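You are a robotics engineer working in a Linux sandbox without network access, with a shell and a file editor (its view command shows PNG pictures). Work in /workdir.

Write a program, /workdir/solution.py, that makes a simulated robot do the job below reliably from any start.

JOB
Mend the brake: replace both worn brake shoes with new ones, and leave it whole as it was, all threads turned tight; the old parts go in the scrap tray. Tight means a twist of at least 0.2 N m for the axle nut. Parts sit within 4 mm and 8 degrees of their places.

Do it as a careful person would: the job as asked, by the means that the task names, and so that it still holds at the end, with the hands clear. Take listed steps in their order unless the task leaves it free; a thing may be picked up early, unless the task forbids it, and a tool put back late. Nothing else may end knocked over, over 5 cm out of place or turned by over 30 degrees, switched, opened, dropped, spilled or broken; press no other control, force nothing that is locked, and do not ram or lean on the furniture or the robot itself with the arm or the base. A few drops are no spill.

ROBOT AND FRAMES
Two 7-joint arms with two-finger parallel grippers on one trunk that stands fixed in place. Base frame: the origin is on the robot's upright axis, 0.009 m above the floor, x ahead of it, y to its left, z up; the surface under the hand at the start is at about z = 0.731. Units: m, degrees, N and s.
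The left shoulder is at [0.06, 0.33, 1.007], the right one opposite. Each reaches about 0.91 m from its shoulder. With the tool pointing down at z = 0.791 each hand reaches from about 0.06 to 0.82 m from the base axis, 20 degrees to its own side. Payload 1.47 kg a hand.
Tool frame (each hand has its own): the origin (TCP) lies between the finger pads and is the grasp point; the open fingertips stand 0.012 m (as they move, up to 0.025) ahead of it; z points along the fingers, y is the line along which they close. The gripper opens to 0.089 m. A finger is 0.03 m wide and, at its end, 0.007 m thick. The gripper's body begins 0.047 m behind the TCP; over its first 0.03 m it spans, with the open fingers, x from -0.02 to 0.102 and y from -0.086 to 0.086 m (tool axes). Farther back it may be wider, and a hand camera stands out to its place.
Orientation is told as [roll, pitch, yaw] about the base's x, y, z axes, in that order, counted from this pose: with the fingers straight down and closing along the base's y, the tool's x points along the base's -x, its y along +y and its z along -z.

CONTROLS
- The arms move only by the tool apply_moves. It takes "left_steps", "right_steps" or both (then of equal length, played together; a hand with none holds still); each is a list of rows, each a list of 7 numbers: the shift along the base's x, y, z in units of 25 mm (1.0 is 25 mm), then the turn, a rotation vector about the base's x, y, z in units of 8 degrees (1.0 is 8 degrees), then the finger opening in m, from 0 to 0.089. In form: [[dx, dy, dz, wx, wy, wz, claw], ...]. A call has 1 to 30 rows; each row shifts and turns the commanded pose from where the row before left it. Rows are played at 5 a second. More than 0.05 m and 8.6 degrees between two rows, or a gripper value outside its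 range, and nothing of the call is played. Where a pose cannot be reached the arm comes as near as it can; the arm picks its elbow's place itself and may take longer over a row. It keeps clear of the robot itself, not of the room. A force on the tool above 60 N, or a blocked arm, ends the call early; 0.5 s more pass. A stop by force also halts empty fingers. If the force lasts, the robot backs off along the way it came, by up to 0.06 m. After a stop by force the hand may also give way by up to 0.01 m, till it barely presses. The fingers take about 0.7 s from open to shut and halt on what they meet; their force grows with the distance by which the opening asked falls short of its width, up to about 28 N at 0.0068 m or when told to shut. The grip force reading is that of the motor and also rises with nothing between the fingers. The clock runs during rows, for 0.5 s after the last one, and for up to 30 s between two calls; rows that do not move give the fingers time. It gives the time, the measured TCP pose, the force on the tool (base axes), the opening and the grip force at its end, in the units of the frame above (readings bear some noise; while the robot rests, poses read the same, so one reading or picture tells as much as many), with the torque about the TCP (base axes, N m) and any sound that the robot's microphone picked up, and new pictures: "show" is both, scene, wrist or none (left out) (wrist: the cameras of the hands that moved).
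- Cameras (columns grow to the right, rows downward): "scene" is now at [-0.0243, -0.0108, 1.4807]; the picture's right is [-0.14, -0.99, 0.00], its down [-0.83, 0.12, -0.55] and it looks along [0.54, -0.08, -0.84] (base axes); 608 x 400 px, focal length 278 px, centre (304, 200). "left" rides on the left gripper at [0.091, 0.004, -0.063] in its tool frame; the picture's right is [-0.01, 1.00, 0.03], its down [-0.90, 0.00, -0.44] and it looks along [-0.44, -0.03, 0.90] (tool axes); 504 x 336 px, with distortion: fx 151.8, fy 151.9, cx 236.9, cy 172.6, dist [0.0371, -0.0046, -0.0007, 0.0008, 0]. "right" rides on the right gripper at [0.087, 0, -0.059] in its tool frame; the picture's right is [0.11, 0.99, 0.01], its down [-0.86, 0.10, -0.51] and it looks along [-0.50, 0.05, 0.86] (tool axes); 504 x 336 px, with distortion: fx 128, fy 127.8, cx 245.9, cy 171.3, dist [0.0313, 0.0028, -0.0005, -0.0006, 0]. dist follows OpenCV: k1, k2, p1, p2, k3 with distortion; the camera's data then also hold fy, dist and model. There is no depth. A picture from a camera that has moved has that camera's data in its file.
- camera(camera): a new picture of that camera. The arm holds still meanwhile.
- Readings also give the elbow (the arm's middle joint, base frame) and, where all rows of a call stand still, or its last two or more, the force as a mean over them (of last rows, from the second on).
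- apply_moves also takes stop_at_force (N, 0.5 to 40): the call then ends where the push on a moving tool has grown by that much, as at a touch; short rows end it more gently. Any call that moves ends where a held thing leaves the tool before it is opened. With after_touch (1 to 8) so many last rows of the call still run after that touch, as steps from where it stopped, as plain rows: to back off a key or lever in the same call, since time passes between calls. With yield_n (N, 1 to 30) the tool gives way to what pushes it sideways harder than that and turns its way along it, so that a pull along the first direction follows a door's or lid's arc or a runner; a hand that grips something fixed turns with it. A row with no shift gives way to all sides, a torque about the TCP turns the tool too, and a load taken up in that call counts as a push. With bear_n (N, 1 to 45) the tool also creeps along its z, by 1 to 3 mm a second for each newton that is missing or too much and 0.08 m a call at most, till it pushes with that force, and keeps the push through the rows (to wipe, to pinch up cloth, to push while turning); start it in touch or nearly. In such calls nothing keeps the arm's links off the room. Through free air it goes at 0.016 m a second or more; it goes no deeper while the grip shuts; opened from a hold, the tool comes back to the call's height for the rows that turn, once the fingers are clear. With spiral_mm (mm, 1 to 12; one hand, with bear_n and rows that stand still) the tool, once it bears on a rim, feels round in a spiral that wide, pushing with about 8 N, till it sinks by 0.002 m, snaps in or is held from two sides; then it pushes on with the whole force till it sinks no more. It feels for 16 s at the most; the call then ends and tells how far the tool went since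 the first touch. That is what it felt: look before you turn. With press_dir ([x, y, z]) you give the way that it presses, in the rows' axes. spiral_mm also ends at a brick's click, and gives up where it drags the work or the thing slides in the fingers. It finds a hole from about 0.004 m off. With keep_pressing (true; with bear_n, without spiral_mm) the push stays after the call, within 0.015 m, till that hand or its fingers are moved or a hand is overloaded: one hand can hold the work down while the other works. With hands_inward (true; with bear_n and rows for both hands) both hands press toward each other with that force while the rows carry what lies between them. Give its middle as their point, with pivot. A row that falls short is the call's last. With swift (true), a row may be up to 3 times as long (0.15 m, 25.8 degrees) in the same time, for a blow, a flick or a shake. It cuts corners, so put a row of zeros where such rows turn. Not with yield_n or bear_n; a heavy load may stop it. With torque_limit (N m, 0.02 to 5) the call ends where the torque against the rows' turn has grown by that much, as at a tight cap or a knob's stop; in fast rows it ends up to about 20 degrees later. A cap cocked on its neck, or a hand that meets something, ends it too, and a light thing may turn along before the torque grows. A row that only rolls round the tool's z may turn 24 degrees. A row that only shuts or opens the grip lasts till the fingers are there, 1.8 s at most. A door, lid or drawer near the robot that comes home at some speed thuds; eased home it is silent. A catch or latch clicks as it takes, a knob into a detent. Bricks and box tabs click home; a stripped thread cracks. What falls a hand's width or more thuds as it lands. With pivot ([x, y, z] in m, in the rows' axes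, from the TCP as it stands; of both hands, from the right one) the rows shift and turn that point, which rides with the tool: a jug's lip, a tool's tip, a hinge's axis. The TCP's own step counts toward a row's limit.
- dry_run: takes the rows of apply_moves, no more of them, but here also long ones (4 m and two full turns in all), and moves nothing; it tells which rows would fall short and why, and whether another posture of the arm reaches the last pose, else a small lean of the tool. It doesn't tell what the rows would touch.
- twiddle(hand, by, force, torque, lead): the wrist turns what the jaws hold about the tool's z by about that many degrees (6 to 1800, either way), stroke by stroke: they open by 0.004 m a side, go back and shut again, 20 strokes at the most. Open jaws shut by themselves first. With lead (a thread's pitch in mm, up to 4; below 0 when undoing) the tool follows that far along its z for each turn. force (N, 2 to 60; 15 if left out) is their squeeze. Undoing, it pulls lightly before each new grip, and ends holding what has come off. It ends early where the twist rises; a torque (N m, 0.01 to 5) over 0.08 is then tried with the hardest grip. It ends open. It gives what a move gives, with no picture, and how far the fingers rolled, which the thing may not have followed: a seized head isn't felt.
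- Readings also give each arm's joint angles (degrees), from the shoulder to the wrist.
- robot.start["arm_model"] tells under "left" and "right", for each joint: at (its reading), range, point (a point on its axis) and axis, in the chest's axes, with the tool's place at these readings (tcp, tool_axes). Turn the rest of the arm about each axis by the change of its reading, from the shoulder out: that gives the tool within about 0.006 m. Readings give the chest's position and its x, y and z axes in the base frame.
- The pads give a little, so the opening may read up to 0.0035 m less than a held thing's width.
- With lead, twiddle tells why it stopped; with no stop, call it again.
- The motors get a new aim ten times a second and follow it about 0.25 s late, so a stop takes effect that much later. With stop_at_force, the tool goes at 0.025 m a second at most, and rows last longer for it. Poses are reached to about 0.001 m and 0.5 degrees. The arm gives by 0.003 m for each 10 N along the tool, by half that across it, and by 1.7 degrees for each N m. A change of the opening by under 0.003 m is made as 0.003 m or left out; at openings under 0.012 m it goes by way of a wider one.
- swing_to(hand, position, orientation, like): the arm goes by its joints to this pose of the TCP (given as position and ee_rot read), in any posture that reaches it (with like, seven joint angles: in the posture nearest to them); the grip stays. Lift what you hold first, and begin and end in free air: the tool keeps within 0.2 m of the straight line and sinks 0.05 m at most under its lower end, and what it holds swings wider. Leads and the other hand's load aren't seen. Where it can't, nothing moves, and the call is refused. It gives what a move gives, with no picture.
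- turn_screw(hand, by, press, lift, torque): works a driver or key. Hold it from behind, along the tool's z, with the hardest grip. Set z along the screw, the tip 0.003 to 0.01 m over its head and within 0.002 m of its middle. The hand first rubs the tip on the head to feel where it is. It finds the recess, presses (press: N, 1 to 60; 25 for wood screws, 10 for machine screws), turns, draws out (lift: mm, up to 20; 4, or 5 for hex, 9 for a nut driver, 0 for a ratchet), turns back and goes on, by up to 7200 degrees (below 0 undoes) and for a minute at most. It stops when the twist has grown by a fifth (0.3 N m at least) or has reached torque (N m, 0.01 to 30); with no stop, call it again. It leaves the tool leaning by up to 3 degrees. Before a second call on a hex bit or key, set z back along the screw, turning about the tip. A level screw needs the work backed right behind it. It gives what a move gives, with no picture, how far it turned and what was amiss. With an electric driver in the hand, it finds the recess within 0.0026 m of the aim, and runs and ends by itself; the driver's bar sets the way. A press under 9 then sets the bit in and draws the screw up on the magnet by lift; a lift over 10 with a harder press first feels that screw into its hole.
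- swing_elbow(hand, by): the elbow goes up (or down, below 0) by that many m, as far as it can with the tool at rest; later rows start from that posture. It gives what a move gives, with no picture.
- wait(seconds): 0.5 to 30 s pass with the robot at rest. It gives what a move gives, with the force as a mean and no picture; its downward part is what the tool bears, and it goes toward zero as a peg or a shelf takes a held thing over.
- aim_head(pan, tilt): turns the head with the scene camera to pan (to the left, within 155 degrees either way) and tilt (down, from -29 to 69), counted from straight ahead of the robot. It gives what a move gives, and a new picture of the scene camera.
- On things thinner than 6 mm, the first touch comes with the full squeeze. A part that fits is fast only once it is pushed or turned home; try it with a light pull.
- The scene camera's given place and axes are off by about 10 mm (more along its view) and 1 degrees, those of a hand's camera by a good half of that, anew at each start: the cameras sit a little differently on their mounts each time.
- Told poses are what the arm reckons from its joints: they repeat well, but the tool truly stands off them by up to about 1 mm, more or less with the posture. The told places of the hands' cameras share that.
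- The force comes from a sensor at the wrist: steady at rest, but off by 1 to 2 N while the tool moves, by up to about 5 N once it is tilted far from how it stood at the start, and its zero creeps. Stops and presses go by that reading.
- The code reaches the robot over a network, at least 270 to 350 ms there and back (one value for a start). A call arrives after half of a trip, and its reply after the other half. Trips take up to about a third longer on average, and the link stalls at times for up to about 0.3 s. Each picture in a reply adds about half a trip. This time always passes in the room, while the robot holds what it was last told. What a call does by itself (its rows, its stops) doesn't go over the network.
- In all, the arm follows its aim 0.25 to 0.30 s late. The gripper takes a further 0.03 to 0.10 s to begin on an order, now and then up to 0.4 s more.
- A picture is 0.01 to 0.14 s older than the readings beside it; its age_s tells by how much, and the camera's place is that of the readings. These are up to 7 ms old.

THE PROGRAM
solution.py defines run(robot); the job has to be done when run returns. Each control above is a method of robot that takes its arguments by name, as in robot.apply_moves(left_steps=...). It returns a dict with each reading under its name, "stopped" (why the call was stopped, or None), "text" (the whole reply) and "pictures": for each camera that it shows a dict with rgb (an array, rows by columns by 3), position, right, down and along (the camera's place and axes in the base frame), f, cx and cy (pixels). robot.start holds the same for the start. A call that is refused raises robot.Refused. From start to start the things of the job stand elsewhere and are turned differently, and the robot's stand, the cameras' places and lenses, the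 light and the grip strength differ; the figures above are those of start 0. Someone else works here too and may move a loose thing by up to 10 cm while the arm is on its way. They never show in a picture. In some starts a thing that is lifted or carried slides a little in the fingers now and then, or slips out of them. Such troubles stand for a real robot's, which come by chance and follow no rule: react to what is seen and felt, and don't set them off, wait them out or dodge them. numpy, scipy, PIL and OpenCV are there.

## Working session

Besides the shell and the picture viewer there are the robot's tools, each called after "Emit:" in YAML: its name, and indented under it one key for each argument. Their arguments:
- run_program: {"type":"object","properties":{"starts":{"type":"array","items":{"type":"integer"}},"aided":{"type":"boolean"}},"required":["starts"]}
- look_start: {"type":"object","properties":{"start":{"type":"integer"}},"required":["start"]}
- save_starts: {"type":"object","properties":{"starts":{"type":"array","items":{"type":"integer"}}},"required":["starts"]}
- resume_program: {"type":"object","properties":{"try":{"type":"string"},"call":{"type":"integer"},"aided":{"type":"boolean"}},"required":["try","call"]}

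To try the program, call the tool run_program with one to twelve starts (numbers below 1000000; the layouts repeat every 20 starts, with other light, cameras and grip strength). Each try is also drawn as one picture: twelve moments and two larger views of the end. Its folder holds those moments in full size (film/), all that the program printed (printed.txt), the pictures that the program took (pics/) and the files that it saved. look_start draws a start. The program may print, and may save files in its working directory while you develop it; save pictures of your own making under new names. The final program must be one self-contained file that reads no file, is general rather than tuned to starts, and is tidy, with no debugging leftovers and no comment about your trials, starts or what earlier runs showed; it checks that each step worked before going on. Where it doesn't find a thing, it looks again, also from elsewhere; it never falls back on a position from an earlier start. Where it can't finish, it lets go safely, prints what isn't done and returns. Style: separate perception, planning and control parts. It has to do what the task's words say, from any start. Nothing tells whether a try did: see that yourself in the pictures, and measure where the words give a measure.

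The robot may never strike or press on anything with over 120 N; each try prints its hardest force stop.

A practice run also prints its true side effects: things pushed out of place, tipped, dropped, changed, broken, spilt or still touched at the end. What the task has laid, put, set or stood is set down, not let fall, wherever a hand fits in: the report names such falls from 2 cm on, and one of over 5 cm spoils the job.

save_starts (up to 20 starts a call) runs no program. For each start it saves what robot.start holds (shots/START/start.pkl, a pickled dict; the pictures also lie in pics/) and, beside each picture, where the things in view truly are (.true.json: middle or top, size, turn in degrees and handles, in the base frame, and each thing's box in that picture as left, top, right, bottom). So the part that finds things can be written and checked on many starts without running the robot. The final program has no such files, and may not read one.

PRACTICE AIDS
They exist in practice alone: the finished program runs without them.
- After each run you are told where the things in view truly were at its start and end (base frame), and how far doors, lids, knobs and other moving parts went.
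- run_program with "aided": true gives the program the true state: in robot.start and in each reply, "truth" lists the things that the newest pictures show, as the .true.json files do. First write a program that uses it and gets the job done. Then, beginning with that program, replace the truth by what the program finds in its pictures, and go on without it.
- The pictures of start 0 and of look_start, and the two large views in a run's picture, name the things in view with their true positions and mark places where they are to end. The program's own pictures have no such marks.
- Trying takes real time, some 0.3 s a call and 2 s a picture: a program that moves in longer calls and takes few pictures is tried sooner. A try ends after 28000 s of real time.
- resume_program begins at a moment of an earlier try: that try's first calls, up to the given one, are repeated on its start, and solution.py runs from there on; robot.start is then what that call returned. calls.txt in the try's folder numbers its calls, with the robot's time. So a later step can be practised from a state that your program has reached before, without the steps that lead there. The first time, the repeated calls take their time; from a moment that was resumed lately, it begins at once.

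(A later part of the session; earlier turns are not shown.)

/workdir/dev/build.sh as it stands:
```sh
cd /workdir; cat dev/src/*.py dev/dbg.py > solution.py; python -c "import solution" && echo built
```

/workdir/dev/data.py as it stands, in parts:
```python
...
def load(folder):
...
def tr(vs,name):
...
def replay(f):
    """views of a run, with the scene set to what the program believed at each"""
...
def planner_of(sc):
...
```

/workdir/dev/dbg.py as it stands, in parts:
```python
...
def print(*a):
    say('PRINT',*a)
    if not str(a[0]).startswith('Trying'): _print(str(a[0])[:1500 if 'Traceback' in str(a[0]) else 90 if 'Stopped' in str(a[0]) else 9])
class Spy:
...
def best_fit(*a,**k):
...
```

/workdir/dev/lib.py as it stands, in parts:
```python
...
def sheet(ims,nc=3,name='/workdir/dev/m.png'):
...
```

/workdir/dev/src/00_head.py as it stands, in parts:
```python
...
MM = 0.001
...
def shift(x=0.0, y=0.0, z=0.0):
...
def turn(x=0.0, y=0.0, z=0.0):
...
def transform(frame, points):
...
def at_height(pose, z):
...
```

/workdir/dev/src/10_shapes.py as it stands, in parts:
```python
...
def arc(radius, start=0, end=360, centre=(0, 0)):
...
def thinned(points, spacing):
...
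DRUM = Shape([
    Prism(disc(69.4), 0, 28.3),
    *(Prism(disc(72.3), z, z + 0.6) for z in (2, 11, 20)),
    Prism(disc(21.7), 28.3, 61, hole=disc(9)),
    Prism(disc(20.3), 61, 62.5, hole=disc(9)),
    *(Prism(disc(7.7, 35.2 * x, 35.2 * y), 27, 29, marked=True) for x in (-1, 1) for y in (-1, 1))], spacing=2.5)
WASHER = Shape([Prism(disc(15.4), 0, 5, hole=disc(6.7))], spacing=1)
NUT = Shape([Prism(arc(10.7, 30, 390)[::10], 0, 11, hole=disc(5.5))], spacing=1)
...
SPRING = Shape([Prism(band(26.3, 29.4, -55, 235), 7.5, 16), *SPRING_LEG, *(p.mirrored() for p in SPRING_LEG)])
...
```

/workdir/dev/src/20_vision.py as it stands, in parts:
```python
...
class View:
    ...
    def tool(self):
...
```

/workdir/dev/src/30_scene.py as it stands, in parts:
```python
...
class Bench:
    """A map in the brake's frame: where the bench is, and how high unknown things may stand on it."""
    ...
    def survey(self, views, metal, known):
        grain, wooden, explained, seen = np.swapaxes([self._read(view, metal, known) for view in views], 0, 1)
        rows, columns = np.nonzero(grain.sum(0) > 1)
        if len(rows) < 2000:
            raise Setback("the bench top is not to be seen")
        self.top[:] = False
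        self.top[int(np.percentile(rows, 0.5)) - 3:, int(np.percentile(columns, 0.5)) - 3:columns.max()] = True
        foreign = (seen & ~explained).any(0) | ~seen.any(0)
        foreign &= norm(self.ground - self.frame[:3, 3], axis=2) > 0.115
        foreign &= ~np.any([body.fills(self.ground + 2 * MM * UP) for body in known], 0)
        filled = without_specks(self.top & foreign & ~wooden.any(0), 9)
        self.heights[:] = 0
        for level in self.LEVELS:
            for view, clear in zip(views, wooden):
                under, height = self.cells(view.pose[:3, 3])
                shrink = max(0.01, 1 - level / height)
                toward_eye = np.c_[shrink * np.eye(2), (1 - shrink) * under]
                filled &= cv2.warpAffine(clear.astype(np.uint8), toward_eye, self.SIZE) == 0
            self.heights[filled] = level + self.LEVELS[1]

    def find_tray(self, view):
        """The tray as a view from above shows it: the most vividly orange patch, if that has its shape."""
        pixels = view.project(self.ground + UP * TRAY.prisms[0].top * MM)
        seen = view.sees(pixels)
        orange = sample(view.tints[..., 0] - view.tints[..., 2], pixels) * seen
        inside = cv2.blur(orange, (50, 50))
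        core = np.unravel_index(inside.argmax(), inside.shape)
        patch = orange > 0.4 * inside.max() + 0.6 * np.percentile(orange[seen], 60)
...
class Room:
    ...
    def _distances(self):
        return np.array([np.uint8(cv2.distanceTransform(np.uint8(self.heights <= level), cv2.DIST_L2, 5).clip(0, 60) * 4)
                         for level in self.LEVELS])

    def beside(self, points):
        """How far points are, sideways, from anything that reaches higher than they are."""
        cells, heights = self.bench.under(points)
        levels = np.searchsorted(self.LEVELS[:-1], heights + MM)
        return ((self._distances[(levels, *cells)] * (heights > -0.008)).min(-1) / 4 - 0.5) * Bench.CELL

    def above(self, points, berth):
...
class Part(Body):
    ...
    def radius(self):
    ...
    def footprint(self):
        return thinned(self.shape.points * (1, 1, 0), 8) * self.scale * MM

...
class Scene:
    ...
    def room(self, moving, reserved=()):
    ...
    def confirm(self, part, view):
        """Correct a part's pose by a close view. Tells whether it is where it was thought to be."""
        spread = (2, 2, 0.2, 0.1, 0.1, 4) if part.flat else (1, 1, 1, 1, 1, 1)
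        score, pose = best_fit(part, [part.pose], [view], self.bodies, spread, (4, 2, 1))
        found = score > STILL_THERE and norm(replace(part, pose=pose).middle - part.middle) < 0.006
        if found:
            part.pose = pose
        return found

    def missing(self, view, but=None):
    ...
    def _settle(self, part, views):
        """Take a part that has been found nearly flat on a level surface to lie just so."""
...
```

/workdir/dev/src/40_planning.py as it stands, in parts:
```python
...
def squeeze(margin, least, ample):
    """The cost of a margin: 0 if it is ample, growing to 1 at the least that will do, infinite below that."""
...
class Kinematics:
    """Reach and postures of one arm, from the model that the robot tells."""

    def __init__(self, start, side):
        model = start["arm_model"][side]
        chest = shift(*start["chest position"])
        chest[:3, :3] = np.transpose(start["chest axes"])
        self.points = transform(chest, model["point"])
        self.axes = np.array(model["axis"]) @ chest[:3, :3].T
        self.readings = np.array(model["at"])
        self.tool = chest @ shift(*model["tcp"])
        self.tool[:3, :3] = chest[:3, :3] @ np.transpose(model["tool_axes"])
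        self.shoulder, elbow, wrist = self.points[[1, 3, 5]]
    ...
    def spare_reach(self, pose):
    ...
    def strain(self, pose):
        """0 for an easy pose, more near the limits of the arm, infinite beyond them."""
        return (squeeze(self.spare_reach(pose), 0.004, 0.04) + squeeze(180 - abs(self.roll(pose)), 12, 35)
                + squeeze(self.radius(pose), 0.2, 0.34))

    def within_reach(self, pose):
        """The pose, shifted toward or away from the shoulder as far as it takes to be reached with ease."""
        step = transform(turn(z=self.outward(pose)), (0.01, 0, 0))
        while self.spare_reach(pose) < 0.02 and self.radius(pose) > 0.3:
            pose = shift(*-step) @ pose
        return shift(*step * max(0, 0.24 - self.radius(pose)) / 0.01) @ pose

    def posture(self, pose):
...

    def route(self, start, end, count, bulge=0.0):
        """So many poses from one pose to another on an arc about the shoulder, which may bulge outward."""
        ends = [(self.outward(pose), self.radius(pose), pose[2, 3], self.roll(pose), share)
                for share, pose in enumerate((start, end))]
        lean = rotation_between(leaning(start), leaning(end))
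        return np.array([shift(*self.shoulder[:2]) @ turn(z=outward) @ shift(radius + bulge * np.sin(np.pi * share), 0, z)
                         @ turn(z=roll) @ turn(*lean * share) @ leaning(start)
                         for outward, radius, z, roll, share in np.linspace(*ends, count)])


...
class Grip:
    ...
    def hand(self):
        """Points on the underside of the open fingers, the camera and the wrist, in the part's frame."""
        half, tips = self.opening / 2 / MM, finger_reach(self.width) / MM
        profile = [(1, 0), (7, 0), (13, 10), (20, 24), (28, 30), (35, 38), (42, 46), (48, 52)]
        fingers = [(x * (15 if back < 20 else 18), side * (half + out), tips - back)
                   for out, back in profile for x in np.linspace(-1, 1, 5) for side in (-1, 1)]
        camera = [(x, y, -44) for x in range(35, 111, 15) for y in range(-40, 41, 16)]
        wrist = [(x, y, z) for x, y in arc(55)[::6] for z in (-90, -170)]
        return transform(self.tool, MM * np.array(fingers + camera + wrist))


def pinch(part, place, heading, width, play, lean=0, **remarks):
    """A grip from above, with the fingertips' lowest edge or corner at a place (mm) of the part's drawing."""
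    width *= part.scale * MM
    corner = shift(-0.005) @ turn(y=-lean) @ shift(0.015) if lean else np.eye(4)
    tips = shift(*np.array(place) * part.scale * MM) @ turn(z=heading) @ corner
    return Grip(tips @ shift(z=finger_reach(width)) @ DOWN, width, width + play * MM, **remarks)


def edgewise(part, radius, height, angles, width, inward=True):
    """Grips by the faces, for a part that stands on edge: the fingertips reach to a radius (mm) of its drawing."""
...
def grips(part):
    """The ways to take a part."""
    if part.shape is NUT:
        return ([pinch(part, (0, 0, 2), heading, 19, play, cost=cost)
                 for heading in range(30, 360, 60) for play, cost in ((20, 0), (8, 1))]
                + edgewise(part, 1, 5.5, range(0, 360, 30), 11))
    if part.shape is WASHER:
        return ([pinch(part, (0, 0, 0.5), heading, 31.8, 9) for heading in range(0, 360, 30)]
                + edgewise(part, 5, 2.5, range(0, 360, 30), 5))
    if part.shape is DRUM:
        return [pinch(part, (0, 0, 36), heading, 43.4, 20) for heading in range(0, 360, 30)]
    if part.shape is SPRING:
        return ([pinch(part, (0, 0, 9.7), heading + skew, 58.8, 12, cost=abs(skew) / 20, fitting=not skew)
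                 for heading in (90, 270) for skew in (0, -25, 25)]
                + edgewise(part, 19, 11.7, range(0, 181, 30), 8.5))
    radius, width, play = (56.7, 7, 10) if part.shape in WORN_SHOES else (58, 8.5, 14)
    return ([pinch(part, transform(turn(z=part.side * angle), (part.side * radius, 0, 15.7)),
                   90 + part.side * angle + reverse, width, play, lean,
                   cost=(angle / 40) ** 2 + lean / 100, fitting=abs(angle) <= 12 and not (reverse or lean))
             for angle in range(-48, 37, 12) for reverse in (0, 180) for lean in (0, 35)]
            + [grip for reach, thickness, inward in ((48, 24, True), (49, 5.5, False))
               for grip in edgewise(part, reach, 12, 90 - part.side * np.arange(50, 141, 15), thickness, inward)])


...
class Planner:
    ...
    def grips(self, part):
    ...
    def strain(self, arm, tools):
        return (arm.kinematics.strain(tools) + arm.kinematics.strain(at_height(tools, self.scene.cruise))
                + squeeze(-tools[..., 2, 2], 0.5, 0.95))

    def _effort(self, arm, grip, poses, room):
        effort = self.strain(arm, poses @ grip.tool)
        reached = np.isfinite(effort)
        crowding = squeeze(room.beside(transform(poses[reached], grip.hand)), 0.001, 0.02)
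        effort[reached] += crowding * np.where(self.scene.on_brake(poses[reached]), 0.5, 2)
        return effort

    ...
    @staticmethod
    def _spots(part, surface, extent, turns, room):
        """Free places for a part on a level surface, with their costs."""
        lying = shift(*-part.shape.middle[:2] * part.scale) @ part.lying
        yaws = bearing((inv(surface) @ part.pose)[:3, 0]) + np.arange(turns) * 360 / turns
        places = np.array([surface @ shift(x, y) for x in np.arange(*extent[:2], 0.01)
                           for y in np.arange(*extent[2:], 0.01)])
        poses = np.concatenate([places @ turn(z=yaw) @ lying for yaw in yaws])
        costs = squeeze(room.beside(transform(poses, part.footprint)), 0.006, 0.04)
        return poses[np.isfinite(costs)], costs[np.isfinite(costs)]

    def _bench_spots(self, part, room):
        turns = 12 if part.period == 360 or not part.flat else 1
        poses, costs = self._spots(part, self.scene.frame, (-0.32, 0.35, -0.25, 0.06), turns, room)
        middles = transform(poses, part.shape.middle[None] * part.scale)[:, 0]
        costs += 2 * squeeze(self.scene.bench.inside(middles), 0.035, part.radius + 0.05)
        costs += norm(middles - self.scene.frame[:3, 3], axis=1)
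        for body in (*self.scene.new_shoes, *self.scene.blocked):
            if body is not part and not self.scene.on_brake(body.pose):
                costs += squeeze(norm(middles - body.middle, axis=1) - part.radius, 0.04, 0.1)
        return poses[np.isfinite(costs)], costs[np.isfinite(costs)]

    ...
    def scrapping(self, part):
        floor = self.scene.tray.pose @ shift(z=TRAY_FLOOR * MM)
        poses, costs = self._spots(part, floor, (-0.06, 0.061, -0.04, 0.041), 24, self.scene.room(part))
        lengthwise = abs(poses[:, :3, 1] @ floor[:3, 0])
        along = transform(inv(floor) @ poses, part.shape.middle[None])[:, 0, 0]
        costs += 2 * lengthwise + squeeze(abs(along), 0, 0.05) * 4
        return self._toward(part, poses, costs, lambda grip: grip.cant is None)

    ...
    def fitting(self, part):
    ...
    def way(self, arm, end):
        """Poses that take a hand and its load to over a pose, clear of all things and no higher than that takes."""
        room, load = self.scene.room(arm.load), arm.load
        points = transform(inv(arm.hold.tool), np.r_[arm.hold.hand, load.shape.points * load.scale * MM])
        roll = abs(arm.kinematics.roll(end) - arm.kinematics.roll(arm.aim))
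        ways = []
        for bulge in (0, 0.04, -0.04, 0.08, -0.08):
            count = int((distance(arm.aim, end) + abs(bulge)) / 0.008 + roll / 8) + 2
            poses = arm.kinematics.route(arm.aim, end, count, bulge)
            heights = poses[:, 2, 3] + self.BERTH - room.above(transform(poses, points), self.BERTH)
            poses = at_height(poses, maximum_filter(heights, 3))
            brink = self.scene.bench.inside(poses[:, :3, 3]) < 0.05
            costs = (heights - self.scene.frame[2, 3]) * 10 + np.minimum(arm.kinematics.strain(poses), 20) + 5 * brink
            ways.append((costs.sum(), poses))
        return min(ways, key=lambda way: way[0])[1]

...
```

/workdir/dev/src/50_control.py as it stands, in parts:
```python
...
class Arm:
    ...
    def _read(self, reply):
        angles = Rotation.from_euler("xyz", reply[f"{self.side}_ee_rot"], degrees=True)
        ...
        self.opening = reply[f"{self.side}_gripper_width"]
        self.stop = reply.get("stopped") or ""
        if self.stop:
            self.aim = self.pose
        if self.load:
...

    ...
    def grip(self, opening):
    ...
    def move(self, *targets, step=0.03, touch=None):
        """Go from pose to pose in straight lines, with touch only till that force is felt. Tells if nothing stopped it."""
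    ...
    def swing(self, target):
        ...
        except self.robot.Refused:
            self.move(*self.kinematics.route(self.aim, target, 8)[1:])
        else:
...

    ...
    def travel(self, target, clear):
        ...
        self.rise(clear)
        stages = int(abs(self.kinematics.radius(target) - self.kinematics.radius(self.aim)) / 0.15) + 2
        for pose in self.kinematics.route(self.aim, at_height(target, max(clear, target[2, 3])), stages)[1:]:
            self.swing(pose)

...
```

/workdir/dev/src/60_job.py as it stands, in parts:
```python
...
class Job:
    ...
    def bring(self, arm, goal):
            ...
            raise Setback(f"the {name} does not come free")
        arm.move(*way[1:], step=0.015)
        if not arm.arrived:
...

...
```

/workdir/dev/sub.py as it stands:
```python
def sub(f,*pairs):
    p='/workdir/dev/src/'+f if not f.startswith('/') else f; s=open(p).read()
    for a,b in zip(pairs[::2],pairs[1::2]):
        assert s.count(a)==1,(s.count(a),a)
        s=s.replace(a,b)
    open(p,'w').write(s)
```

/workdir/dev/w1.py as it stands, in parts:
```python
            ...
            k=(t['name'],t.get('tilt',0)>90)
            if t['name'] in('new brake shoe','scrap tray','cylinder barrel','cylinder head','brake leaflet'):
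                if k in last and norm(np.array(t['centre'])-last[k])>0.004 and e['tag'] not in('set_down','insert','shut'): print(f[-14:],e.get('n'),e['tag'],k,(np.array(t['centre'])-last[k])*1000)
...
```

View /workdir/dev/m.png

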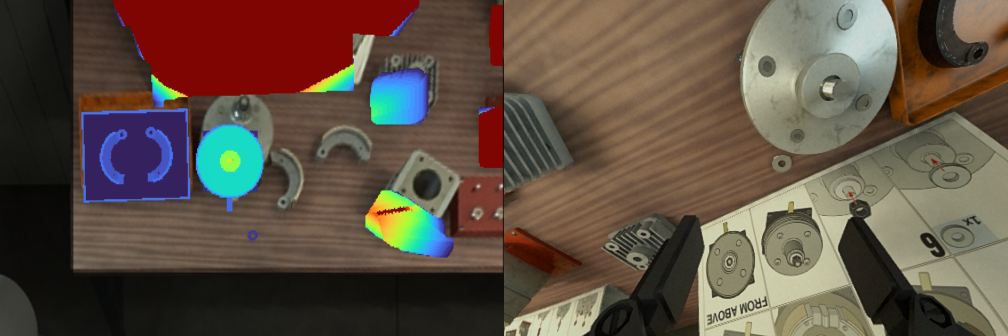

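```bash
cd /workdir/dev && python - <<'E'
from sub import sub
sub('40_planning.py','''    def within_reach(self, pose):
        """The pose, shifted toward or away from the shoulder as far as it takes to be reached with ease."""
        step = transform(turn(z=self.outward(pose)), (0.01, 0, 0))
        while self.spare_reach(pose) < 0.02 and self.radius(pose) > 0.3:
            pose = shift(*-step) @ pose
        return shift(*step * max(0, 0.24 - self.radius(pose)) / 0.01) @ pose
''','''    def within_reach(self, pose, spare=0.02):
        """The pose, shifted toward or away from the shoulder as far as it takes to have some reach to spare."""
        outward = transform(turn(z=self.outward(pose)), (1, 0, 0))
        while self.spare_reach(pose) < spare and self.radius(pose) > 0.3:
            pose = shift(*-0.004 * outward) @ pose
        return shift(*outward * max(0, self.NEAREST + 2 * spare - self.radius(pose))) @ pose
''','''    """Reach and postures of one arm, from the model that the robot tells."""
''','''    """Reach and postures of one arm, from the model that the robot tells."""

    NEAREST = 0.2  # how near to the upright through its shoulder the hand may work
''','squeeze(self.radius(pose), 0.2, 0.34)','squeeze(self.radius(pose), self.NEAREST, 0.34)',
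'''
    def route(self, start, end, count, bulge=0.0):
        """So many poses from one pose to another on an arc about the shoulder, which may bulge outward."""
        ends = [(self.outward(pose), self.radius(pose), pose[2, 3], self.roll(pose), share)
                for share, pose in enumerate((start, end))]
''','''
    def wound(self, pose, joints):
        """The roll of a pose that the arm is in, counted on past half a turn if its wrist stands so."""
        roll = self.roll(pose)
        return roll - 360 * round((roll + np.sign(self.axes[0, 2]) * joints[6]) / 360)

    def route(self, start, joints, end, count, bulge=0.0):
        """So many poses from the arm's pose to another on an arc about the shoulder, which may bulge outward."""
        ends = [(self.outward(pose), self.radius(pose), pose[2, 3], roll, share)
                for pose, roll, share in ((start, self.wound(start, joints), 0), (end, self.roll(end), 1))]
''',
'''def pinch(part, place, heading, width, play, lean=0, **remarks):
    """A grip from above, with the fingertips' lowest edge or corner at a place (mm) of the part's drawing."""
    width *= part.scale * MM
    corner = shift(-0.005) @ turn(y=-lean) @ shift(0.015) if lean else np.eye(4)
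''','''def pinch(part, place, heading, width, play, lean=0, heel=1.5, **remarks):
    """A grip from above, with the fingertips at a place (mm) of the part's drawing.

    If the hand leans, the fingers' lowest corners stand a little (heel) behind that place.
    """
    width *= part.scale * MM
    corner = shift(-heel * MM) @ turn(y=-lean) @ shift(0.015) if lean else np.eye(4)
''','''    """The ways to take a part."""
    if part.shape is NUT:
        return ([pinch(part, (0, 0, 2), heading, 19, play, cost=cost)
                 for heading in range(30, 360, 60) for play, cost in ((20, 0), (8, 1))]
                + edgewise(part, 1, 5.5, range(0, 360, 30), 11))
    if part.shape is WASHER:
        return ([pinch(part, (0, 0, 0.5), heading, 31.8, 9) for heading in range(0, 360, 30)]
                + edgewise(part, 5, 2.5, range(0, 360, 30), 5))
    if part.shape is DRUM:
        return [pinch(part, (0, 0, 36), heading, 43.4, 20) for heading in range(0, 360, 30)]
    if part.shape is SPRING:
        return ([pinch(part, (0, 0, 9.7), heading + skew, 58.8, 12, cost=abs(skew) / 20, fitting=not skew)
                 for heading in (90, 270) for skew in (0, -25, 25)]
                + edgewise(part, 19, 11.7, range(0, 181, 30), 8.5))
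''','''    """The ways to take a part."""
    def across(height, headings, width, play, cost=0, fitting=True):
        return [pinch(part, (0, 0, height), heading, width, play, lean, cost=cost + lean / 15, fitting=fitting and not lean)
                for heading in headings for lean in (0, 18, 35)]

    if part.shape is NUT:
        return (across(2, range(30, 360, 60), 19, 20) + across(2, range(30, 360, 60), 19, 8, cost=1)
                + edgewise(part, 1, 5.5, range(0, 360, 30), 11))
    if part.shape is WASHER:
        return across(0.5, range(0, 360, 30), 31.8, 9) + edgewise(part, 5, 2.5, range(0, 360, 30), 5)
    if part.shape is DRUM:
        return across(36, range(0, 360, 30), 43.4, 20)
    if part.shape is SPRING:
        return (across(9.7, (90, 270), 58.8, 12) + across(9.7, (65, 115, 245, 295), 58.8, 12, cost=1.2, fitting=False)
                + edgewise(part, 19, 11.7, range(0, 181, 30), 8.5))
''','''width, play, lean,
                   cost=(angle / 40)''','''width, play, lean, heel=5,
                   cost=(angle / 40)''',
'''        return (arm.kinematics.strain(tools) + arm.kinematics.strain(at_height(tools, self.scene.cruise))
                + squeeze(-tools[..., 2, 2], 0.5, 0.95))
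''','''        overhead = np.minimum(arm.kinematics.strain(at_height(tools, self.scene.cruise)), 2)
        return arm.kinematics.strain(tools) + overhead + squeeze(-tools[..., 2, 2], 0.5, 0.95)
''','arm.kinematics.roll(arm.aim))','arm.kinematics.wound(arm.aim, arm.joints))','route(arm.aim, end, count, bulge)','route(arm.aim, arm.joints, end, count, bulge)')
sub('50_control.py','''        self.stop = reply.get("stopped") or ""
''','''        self.joints = reply[f"{self.side}_joint angles"]
        self.stop = reply.get("stopped") or ("out of reach" if "out of reach" in reply.get("text", "") else "")
''','''            self.move(*self.kinematics.route(self.aim, target, 8)[1:])''','''            self.move(*self.kinematics.route(self.aim, self.joints, target, 8)[1:])''',
'''        stages = int(abs(self.kinematics.radius(target) - self.kinematics.radius(self.aim)) / 0.15) + 2
        for pose in self.kinematics.route(self.aim, at_height(target, max(clear, target[2, 3])), stages)[1:]:
''','''        target = self.kinematics.within_reach(at_height(target, max(clear, target[2, 3])), 0.004)
        stages = int(abs(self.kinematics.radius(target) - self.kinematics.radius(self.aim)) / 0.15) + 2
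        for pose in self.kinematics.route(self.aim, self.joints, target, stages)[1:]:
''')
sub('60_job.py','arm.move(*way[1:], step=0.015)','arm.move(*way[1:], touch=15)')
sub('30_scene.py','''            part.pose = pose
            self._settle(part, views)
''','''            along_itself = [pose @ turn(z=angle) for angle in range(-21, 22, 7)]
            _, part.pose = best_fit(part, along_itself, views, self.bodies, (3, 3, 3, 6, 6, 6))
            self._settle(part, views)
''')
sub('/workdir/dev/dbg.py',"[:1500 if 'Traceback' in str(a[0]) else 90 if 'Stopped' in str(a[0]) else 9]","[-400:] if 'Traceback' in str(a[0]) else str(a[0])[:90 if 'Stopped' in str(a[0]) else 9]")
E
cat > v8.py <<'E'
from data import *
f='/workdir/runs/026_start10'
for S,v in replay(f): pass
P=planner_of(S); p=S.washer; room=S.room(p)
t=time.time(); m=P.fitting(p); print(m.cost,m.arm.side,m.stopover,m.grip.tool[2,2],m.arm.kinematics.roll(p.pose@m.grip.tool),time.time()-t)
k=P.arms[0].kinematics
print(k.wound(shift(.538,0,.88)@turn(z=-27.9)@turn(y=180),[0]*6+[175]),k.wound(shift(.538,0,.88)@turn(z=52)@turn(y=180),[0]*6+[-93]))
k=P.arms[1].kinematics
print(k.wound(shift(.459,-.29,1)@turn(z=-94)@turn(y=180),[0]*6+[-80]))
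E
python v8.py; bash par.sh v7.py | cut -c1-200 | head -4
```

```text
0 axle n:r0.2 washer:l0.2 drum:r0.5 return:r0.9 worn l:l1.4/ worn r:r1.3/ new ri:r4.1* new ri:l0.3 shut:l new le:l0.3 shut:l return:r0.2 drum:r0.0 washer:l0.0 axle n:r0.1 6.4s
2 axle n:l0.2 washer:l0.2 drum:l0.4 return:r0.8 worn l:l1.3/ worn r:l1.3/ new ri:r1.5* new ri:r0.3 shut:l new le:l0.7 shut:l return:r0.3 drum:l0.0 washer:l0.1 axle n:l0.1 6.5s
4 axle n:r0.2 washer:l0.2 drum:l0.8 return:l0.8 worn l:l1.2/ worn r:l1.2/ new ri:l0.3 shut:l new le:r1.3* new le:l0.3 shut:l return:l0.2 drum:l0.0 washer:l0.0 axle n:r0.1 6.6s
6 axle n:l0.2 washer:r0.3 drum:r1.8 return:l1.1 worn l:l1.3/ worn r:l1.2/ new ri:r0.4 shut:l new le:l0.5 shut:l return:l0.7 drum:r0.0 washer:r0.1 axle n:l0.1 5.3sTraceback (most recent call last):
  File "/workdir/dev/v8.py", line 5, in <module>
    t=time.time(); m=P.fitting(p); print(m.cost,m.arm.side,m.stopover,m.grip.tool[2,2],m.arm.kinematics.roll(p.pose@m.grip.tool),time.time()-t)
                     ~~~~~~~~~^^^
  File "/workdir/dev/src/40_planning.py", line 298, in fitting
    return self._toward(part, goals, np.zeros(len(goals)), lambda grip: grip.fitting)
           ~~~~~~~~~~~~^^^^^^^^^^^^^^^^^^^^^^^^^^^^^^^^^^^^^^^^^^^^^^^^^^^^^^^^^^^^^^
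  File "/workdir/dev/src/40_planning.py", line 264, in _toward
    return self._checked(part, move)
           ~~~~~~~~~~~~~^^^^^^^^^^^^
  File "/workdir/dev/src/40_planning.py", line 269, in _checked
    raise Trouble(f"no hand has the reach and the room to move the {part.name}")
lib.Trouble: no hand has the reach and the room to move the washer
```

```bash
cd /workdir/dev && cat > v8.py <<'E'
from data import *
f='/workdir/runs/026_start10'
for S,v in replay(f): pass
P=planner_of(S); p=S.washer; room=S.room(p)
for a in P.arms:
    for g in P.grips(p)[:36]:
        st=P.strain(a,p.pose[None]@g.tool)[0]
        if np.isfinite(st):
            pts=transform(p.pose,g.hand); b=room.beside(pts[:,None]); print(a.side,'%.2f %.0f %.1f'%(g.tool[2,2],a.kinematics.roll(p.pose@g.tool),st),(b<0.001).sum(),b.argmin(),transform(inv(S.frame),pts[b.argmin()])*1000,b.min()*1000)
k=P.arms[0].kinematics
print(k.wound(shift(.538,0,.88)@turn(z=-27.9)@turn(y=180),[0]*6+[175]),k.wound(shift(.538,0,.88)@turn(z=52)@turn(y=180),[0]*6+[-93]))
k=P.arms[1].kinematics
print(k.wound(shift(.459,-.29,1)@turn(z=-94)@turn(y=180),[0]*6+[-80]))
vs,_=load(f); t=tr(vs,'brake leaflet'); print(t, transform(inv(S.frame),t[0]['centre']))
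sheet([cv2.resize(x.image[:,:,::-1].astype('u1'),(504,336)) for x in (vs[0],vs[-4],vs[-3],vs[-2])],2)
E
python v8.py
```

```text
left -0.95 -55 1.2 37 31 [52.48 50.36 22.43] -1.25
left -0.82 -55 0.1 44 31 [46.59 51.24 18.47] -1.25
left -0.95 -25 0.0 27 38 [ 76.24 133.9   33.55] -1.25
left -0.82 -25 0.1 22 48 [ 60.15 136.16  44.03] -1.25
left -0.95 5 0.0 21 48 [ 45.21 134.42  39.25] -1.25
left -0.82 5 0.1 7 98 [ 61.45 141.76 111.93] -1.25
left -0.95 35 0.2 23 92 [ 38.34 146.77  91.33] -1.25
left -0.82 35 0.1 13 50 [11.71 71.   29.93] -1.25
left -0.95 65 2.8 35 30 [37.02 62.66 22.43] -1.25
left -0.82 65 0.4 26 30 [39.2  57.12 18.47] -1.25
right -1.00 -109 2.9 37 31 [46.31 51.28 24.53] -1.25
right -1.00 -79 2.9 27 46 [ 60.78 136.41  30.53] -1.25
right -0.95 -78 1.4 27 38 [ 76.24 133.9   33.55] -1.25
right -0.82 -79 1.0 22 48 [ 60.15 136.16  44.03] -1.25
right -1.00 -49 2.9 30 58 [ 38.1  136.74  38.53] -1.25
right -0.95 -48 0.0 21 48 [ 45.21 134.42  39.25] -1.25
right -0.82 -49 0.1 7 98 [ 61.45 141.76 111.93] -1.25
right -1.00 -19 2.9 32 86 [ 37.88 143.69  70.01] -1.25
right -0.95 -19 0.0 23 92 [ 38.34 146.77  91.33] -1.25
right -0.82 -19 0.1 13 50 [11.71 71.   29.93] -1.25
right -1.00 11 2.9 45 30 [39.3  56.86 24.53] -1.25
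right -0.95 11 0.0 35 30 [37.02 62.66 22.43] -1.25
right -0.82 11 0.1 26 30 [39.2  57.12 18.47] -1.25
right -1.00 41 2.9 57 30 [59.15 45.7  24.53] -1.25
right -0.95 41 0.0 46 32 [47.57 54.91 25.21] -1.25
right -0.82 42 0.1 30 30 [58.93 45.88 18.47] -1.25
right -1.00 71 2.9 42 38 [46.31 51.28 24.53] -1.25
right -0.95 71 0.7 38 28 [41.47 59.09 19.31] -1.25
right -0.82 72 0.1 24 45 [ 83.52 134.98  33.7 ] -1.25
right -1.00 101 2.9 20 41 [ 69.15 139.71  30.53] -1.25
right -1.00 131 2.9 13 51 [ 38.1  136.74  38.53] -1.25
right -1.00 161 3.4 6 109 [16.45  0.28 70.01] -1.25
right -1.00 -139 2.9 38 31 [30.98 68.11 24.53] -1.25
186.72710316936332 -93.37289683063669
80.27327693452258
[{'name': 'brake leaflet', 'centre': [0.846, 0.027, 0.87], 'size': [0.439, 0.202, 0.278], 'yaw': -73.0, 'tilt': 0, 'foot_top_z': [0.731, 1.008]}] [0.05 0.23 0.14]
```

View /workdir/dev/m.png

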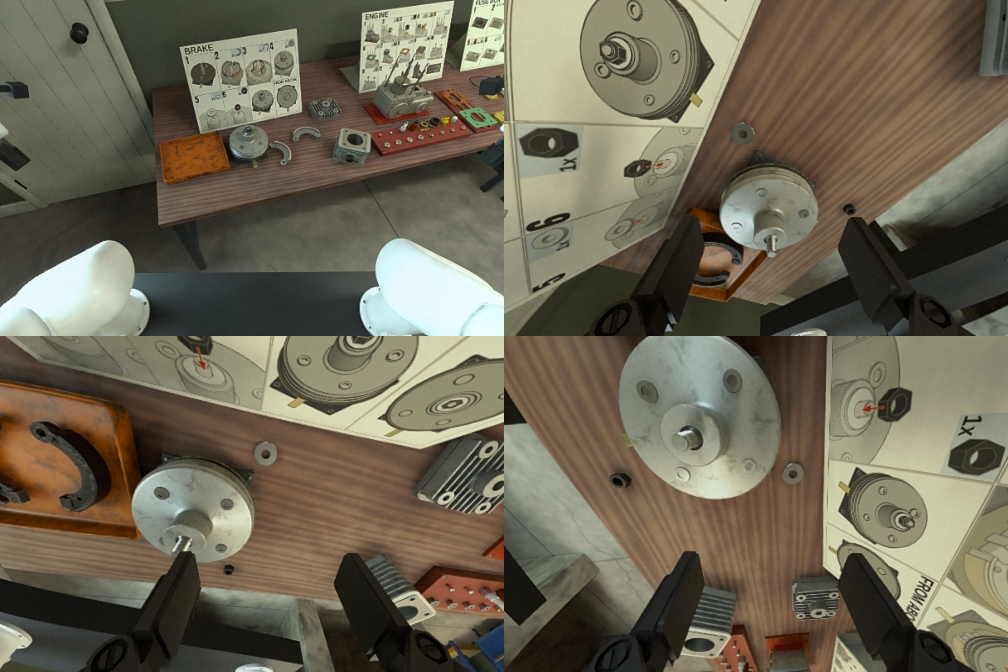

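```bash
cd /workdir/dev && python - <<'E'
from sub import sub
sub('30_scene.py','''            self.heights[filled] = level + self.LEVELS[1]
''','''            self.heights[filled] = level + self.LEVELS[1]
        self._lean_leaflet()

    def _lean_leaflet(self):
        """The board at the back of the bench leans away, which its outline on the wood does not tell."""
        depth = cv2.distanceTransform(np.uint8(self.heights > 0), cv2.DIST_L2, 5) * self.CELL
        back = transform(inv(self.frame), self.ground)[..., 1] > 0.1
        self.heights[back] = np.minimum(self.heights, 0.03 + 3.2 * depth)[back]
''','''        return np.array([np.uint8(cv2.distanceTransform(np.uint8(self.heights <= level), cv2.DIST_L2, 5).clip(0, 60) * 4)
                         for level in self.LEVELS])
''','''        """For each level, how far each cell is from what reaches higher, in quarters of a cell; below 0 inside it."""
        def depth(mask):
            return (cv2.distanceTransform(np.uint8(mask), cv2.DIST_L2, 5) - 0.5).clip(0, 31) * 4

        return np.array([np.int8(depth(self.heights <= level) - depth(self.heights > level)) for level in self.LEVELS])
''','''        return ((self._distances[(levels, *cells)] * (heights > -0.008)).min(-1) / 4 - 0.5) * Bench.CELL
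''','''        return np.where(heights > -0.008, self._distances[(levels, *cells)], -99).min(-1) / 4 * Bench.CELL
''')
sub('40_planning.py','''        crowding = squeeze(room.beside(transform(poses[reached], grip.hand)), 0.001, 0.02)
''','''        margin = room.beside(transform(poses[reached], grip.hand))
        crowding = np.where(margin < MM, 6 + 8 * squeeze(margin, -0.008, MM), squeeze(margin, MM, 0.02))
''','def _spots(part, surface, extent, turns, room):','def _spots(part, surface, extent, turns, room, ample):','part.footprint)), 0.006, 0.04)','part.footprint)), 0.006, ample)',
'0.06), turns, room)','0.06), turns, room, 0.07)','24, self.scene.room(part))','24, self.scene.room(part), 0.04)',
'across(0.5, range(0, 360, 30), 31.8, 9)','across(0.5, range(0, 360, 15), 31.8, 9)')
E
cat > v8.py <<'E'
from data import *
f='/workdir/runs/026_start10'
for S,v in replay(f): pass
S.bench._lean_leaflet()
P=planner_of(S); p=S.washer; room=S.room(p)
t=time.time(); m=P.fitting(p); print(m.cost,m.arm.side,m.stopover,m.grip.tool[2,2],m.arm.kinematics.roll(p.pose@m.grip.tool),time.time()-t)
E
python v8.py; bash par.sh v7.py | cut -c1-200 | awk 'NR%3==1'
```

```text
19.977736356554498 left True -0.8191520442889918 20.08307815541744 0.6773388385772705
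0 axle n:l0.2 washer:l0.3 drum:r0.8 return:r1.2 worn l:l1.4/ worn r:r1.3/ new ri:r3.9* new ri:l0.3 shut:l new le:l0.3 shut:l return:r0.2 drum:r0.0 washer:l0.0 axle n:l0.1 10.0s
6 axle n:l0.3 washer:r0.3 drum:r1.9 return:l1.4 worn l:l1.3/ worn r:l1.2/ new ri:r0.4 shut:l new le:l0.5 shut:l return:l0.7 drum:r0.0 washer:l0.0 axle n:l0.1 8.7s
12 axle n:r0.2 washer:l0.2 drum:l0.3 return:r0.9 worn l:l1.4/ worn r:l1.4/ new ri:r0.5 shut:l new le:l0.5 shut:l return:r0.2 drum:l0.0 washer:l0.0 axle n:r0.1 8.5s
18 axle n:l0.6 washer:l0.7 drum:l2.1 return:l1.6 worn l:l1.3/ worn r:l1.4/ new ri:r1.5 shut:r new le:r1.6* new le:l0.3 shut:l return:l0.5 drum:l0.2 washer:l0.3 axle n:l0.4 9.9s
5 axle n:l0.2 washer:l0.3 drum:l0.4 return:l1.3 worn l:l1.3/ worn r:l1.3/ new ri:r0.5 shut:l new le:l0.5 shut:l return:l0.3 drum:l0.0 washer:l0.0 axle n:l0.1 8.6s
11 axle n:l0.2 washer:l0.3 drum:l1.8 return:l0.9 worn l:l1.1/ worn r:l1.1/ new ri:r0.5 shut:r new le:r0.9 shut:l return:l0.2 drum:l0.0 washer:l0.0 axle n:l0.1 9.2s
17 axle n:l0.2 washer:r0.3 drum:l1.0 return:r1.2 worn l:l1.4/ worn r:l1.6/ new ri:l0.7 shut:l new le:r0.5 shut:l return:r0.2 drum:l0.0 washer:r0.0 axle n:l0.1 8.6s
```

View /workdir/dev/m.png

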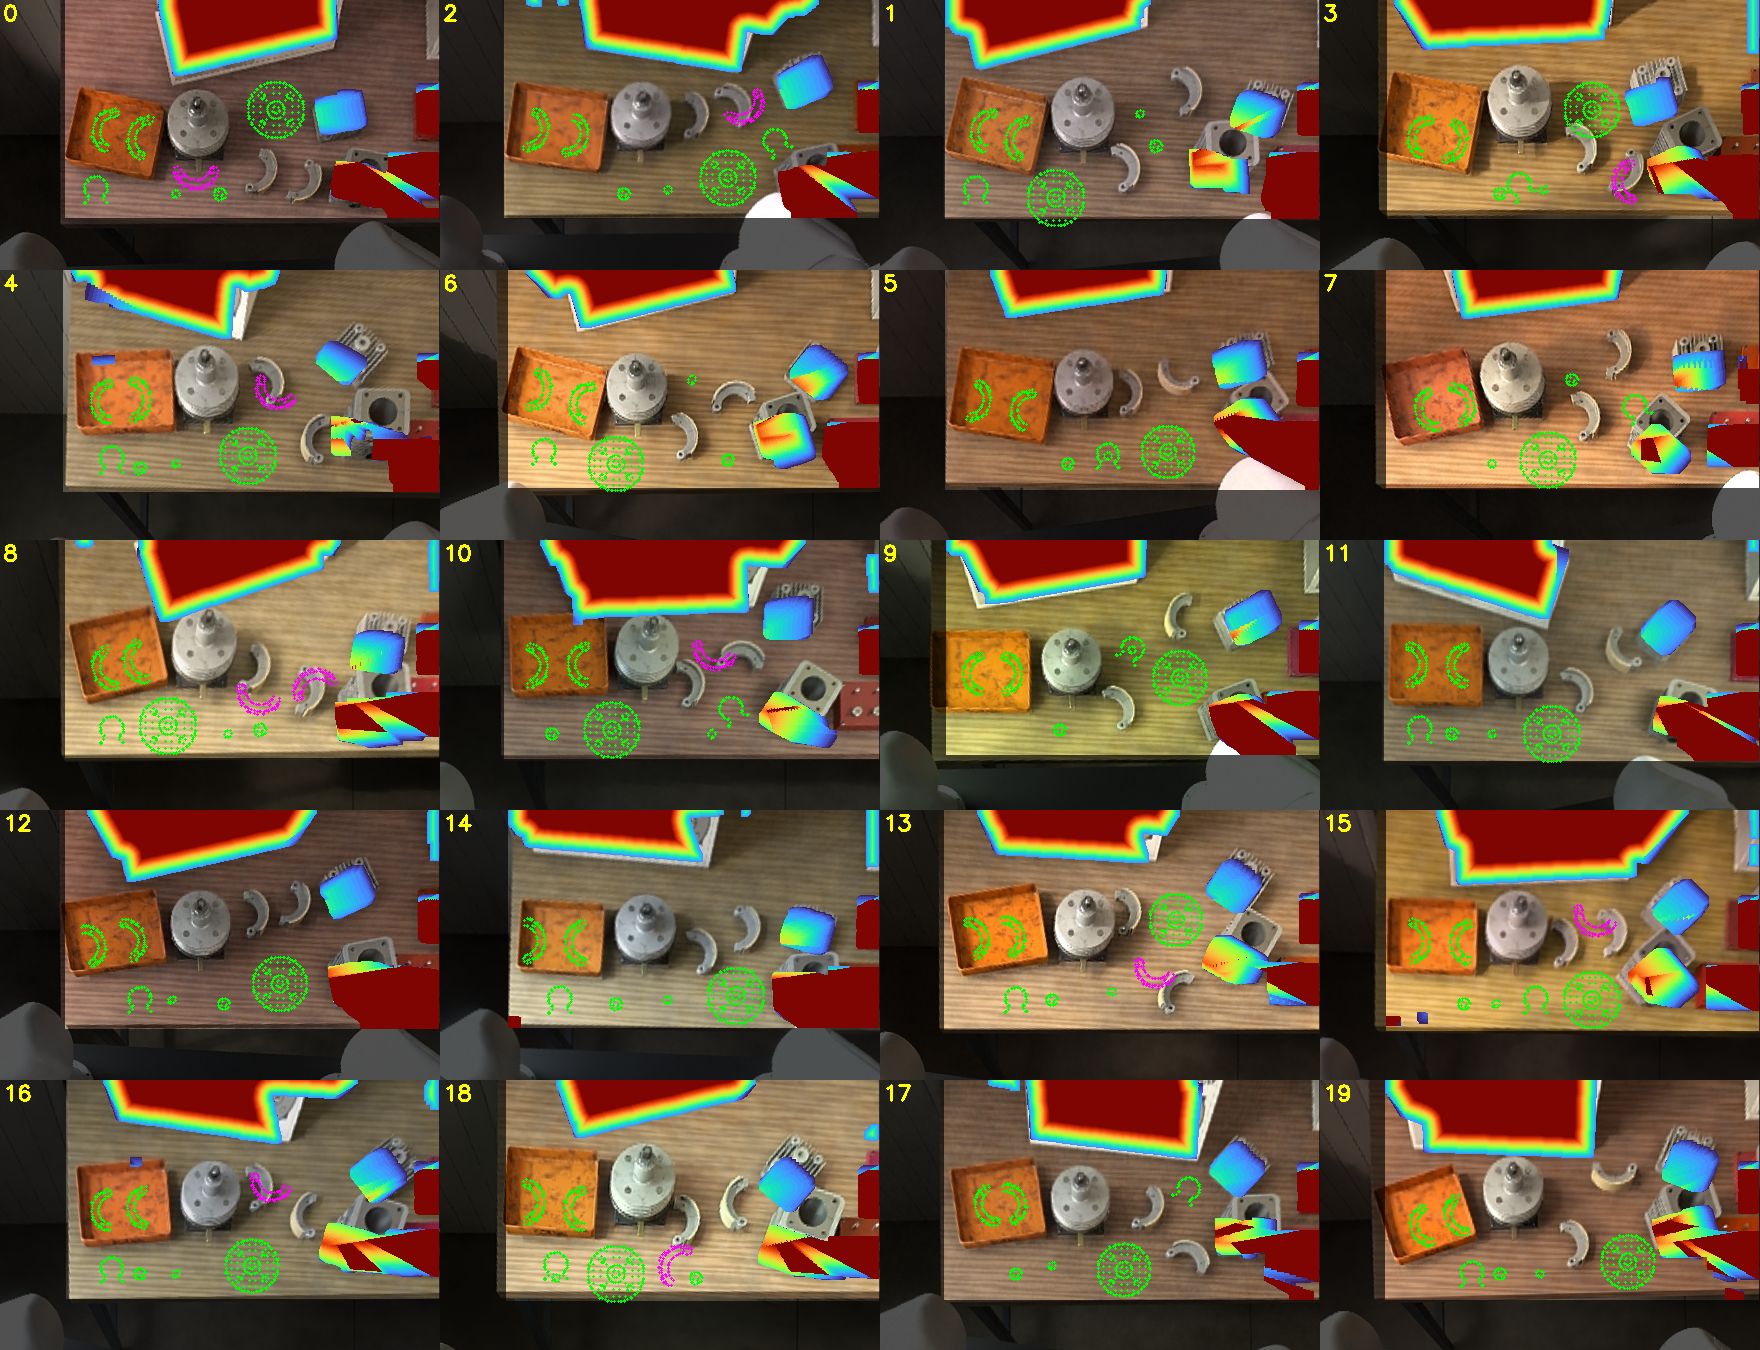

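```bash
cd /workdir/dev && python - <<'E'
from sub import sub
sub('30_scene.py','thinned(self.shape.points * (1, 1, 0), 8) * self.scale * MM','thinned(np.r_[self.shape.points * MM, [self.shape.middle]] * (1, 1, 0), 0.008) * self.scale')
sub('40_planning.py','def _spots(part, surface, extent, turns, room, ample):','def _spots(part, surface, extent, turns, room):','''        costs = squeeze(room.beside(transform(poses, part.footprint)), 0.006, ample)
''','''        margins = room.beside(transform(poses, part.footprint))
        costs = squeeze(margins, 0.006, 0.03) + squeeze(margins, 0.006, 0.07) / 2
''','0.06), turns, room, 0.07)','0.06), turns, room)','24, self.scene.room(part), 0.04)','24, self.scene.room(part))')
E
cat >> v8.py <<'E'
for a in P.arms:
    for g in P.grips(p)[:72]:
        st=P.strain(a,p.pose[None]@g.tool)[0]
        pts=transform(p.pose,g.hand); b=room.beside(pts[:,None])
        if np.isfinite(st) and b.min()>-0.008: print(a.side,'%.2f %.0f %.1f'%(g.tool[2,2],a.kinematics.roll(p.pose@g.tool),st),(b<0.001).sum(),b.argmin(),transform(inv(S.frame),pts[b.argmin()])*1000,b.min()*1000)
E
python v8.py
```

```text
19.97631082269469 left True -0.8191520442889918 20.08307815541744 0.6776595115661621
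left -0.82 -10 0.1 1 124 [15.4   7.67 78.21] -5.625
left -0.82 5 0.1 1 126 [ 7.48  9.67 72.19] -6.25
left -0.82 20 0.1 1 128 [ 3.76 16.94 78.21] -3.75
left -0.82 35 0.1 3 70 [-2.34 64.98 41.4 ] -6.25
right -0.82 -64 0.1 1 124 [15.4   7.67 78.21] -5.625
right -0.82 -49 0.1 1 126 [ 7.48  9.67 72.19] -6.25
right -0.82 -34 0.1 1 128 [ 3.76 16.94 78.21] -3.75
right -0.82 -19 0.1 3 70 [-2.34 64.98 41.4 ] -6.25
right -1.00 161 3.4 2 109 [16.45  0.28 70.01] -6.25
```

```bash
cd /workdir/dev && python - <<'E'
from sub import sub
sub('40_planning.py','for lean in (0, 18, 35)]','for lean in (0, 12, 24, 35)]','arc(55)[::6]','arc(47)[::6]')
E
python v8.py | head -1; bash build.sh
```

```text
5.4672353806783445 left True -0.8191520442889918 20.08307815541744 0.580594539642334
built
```

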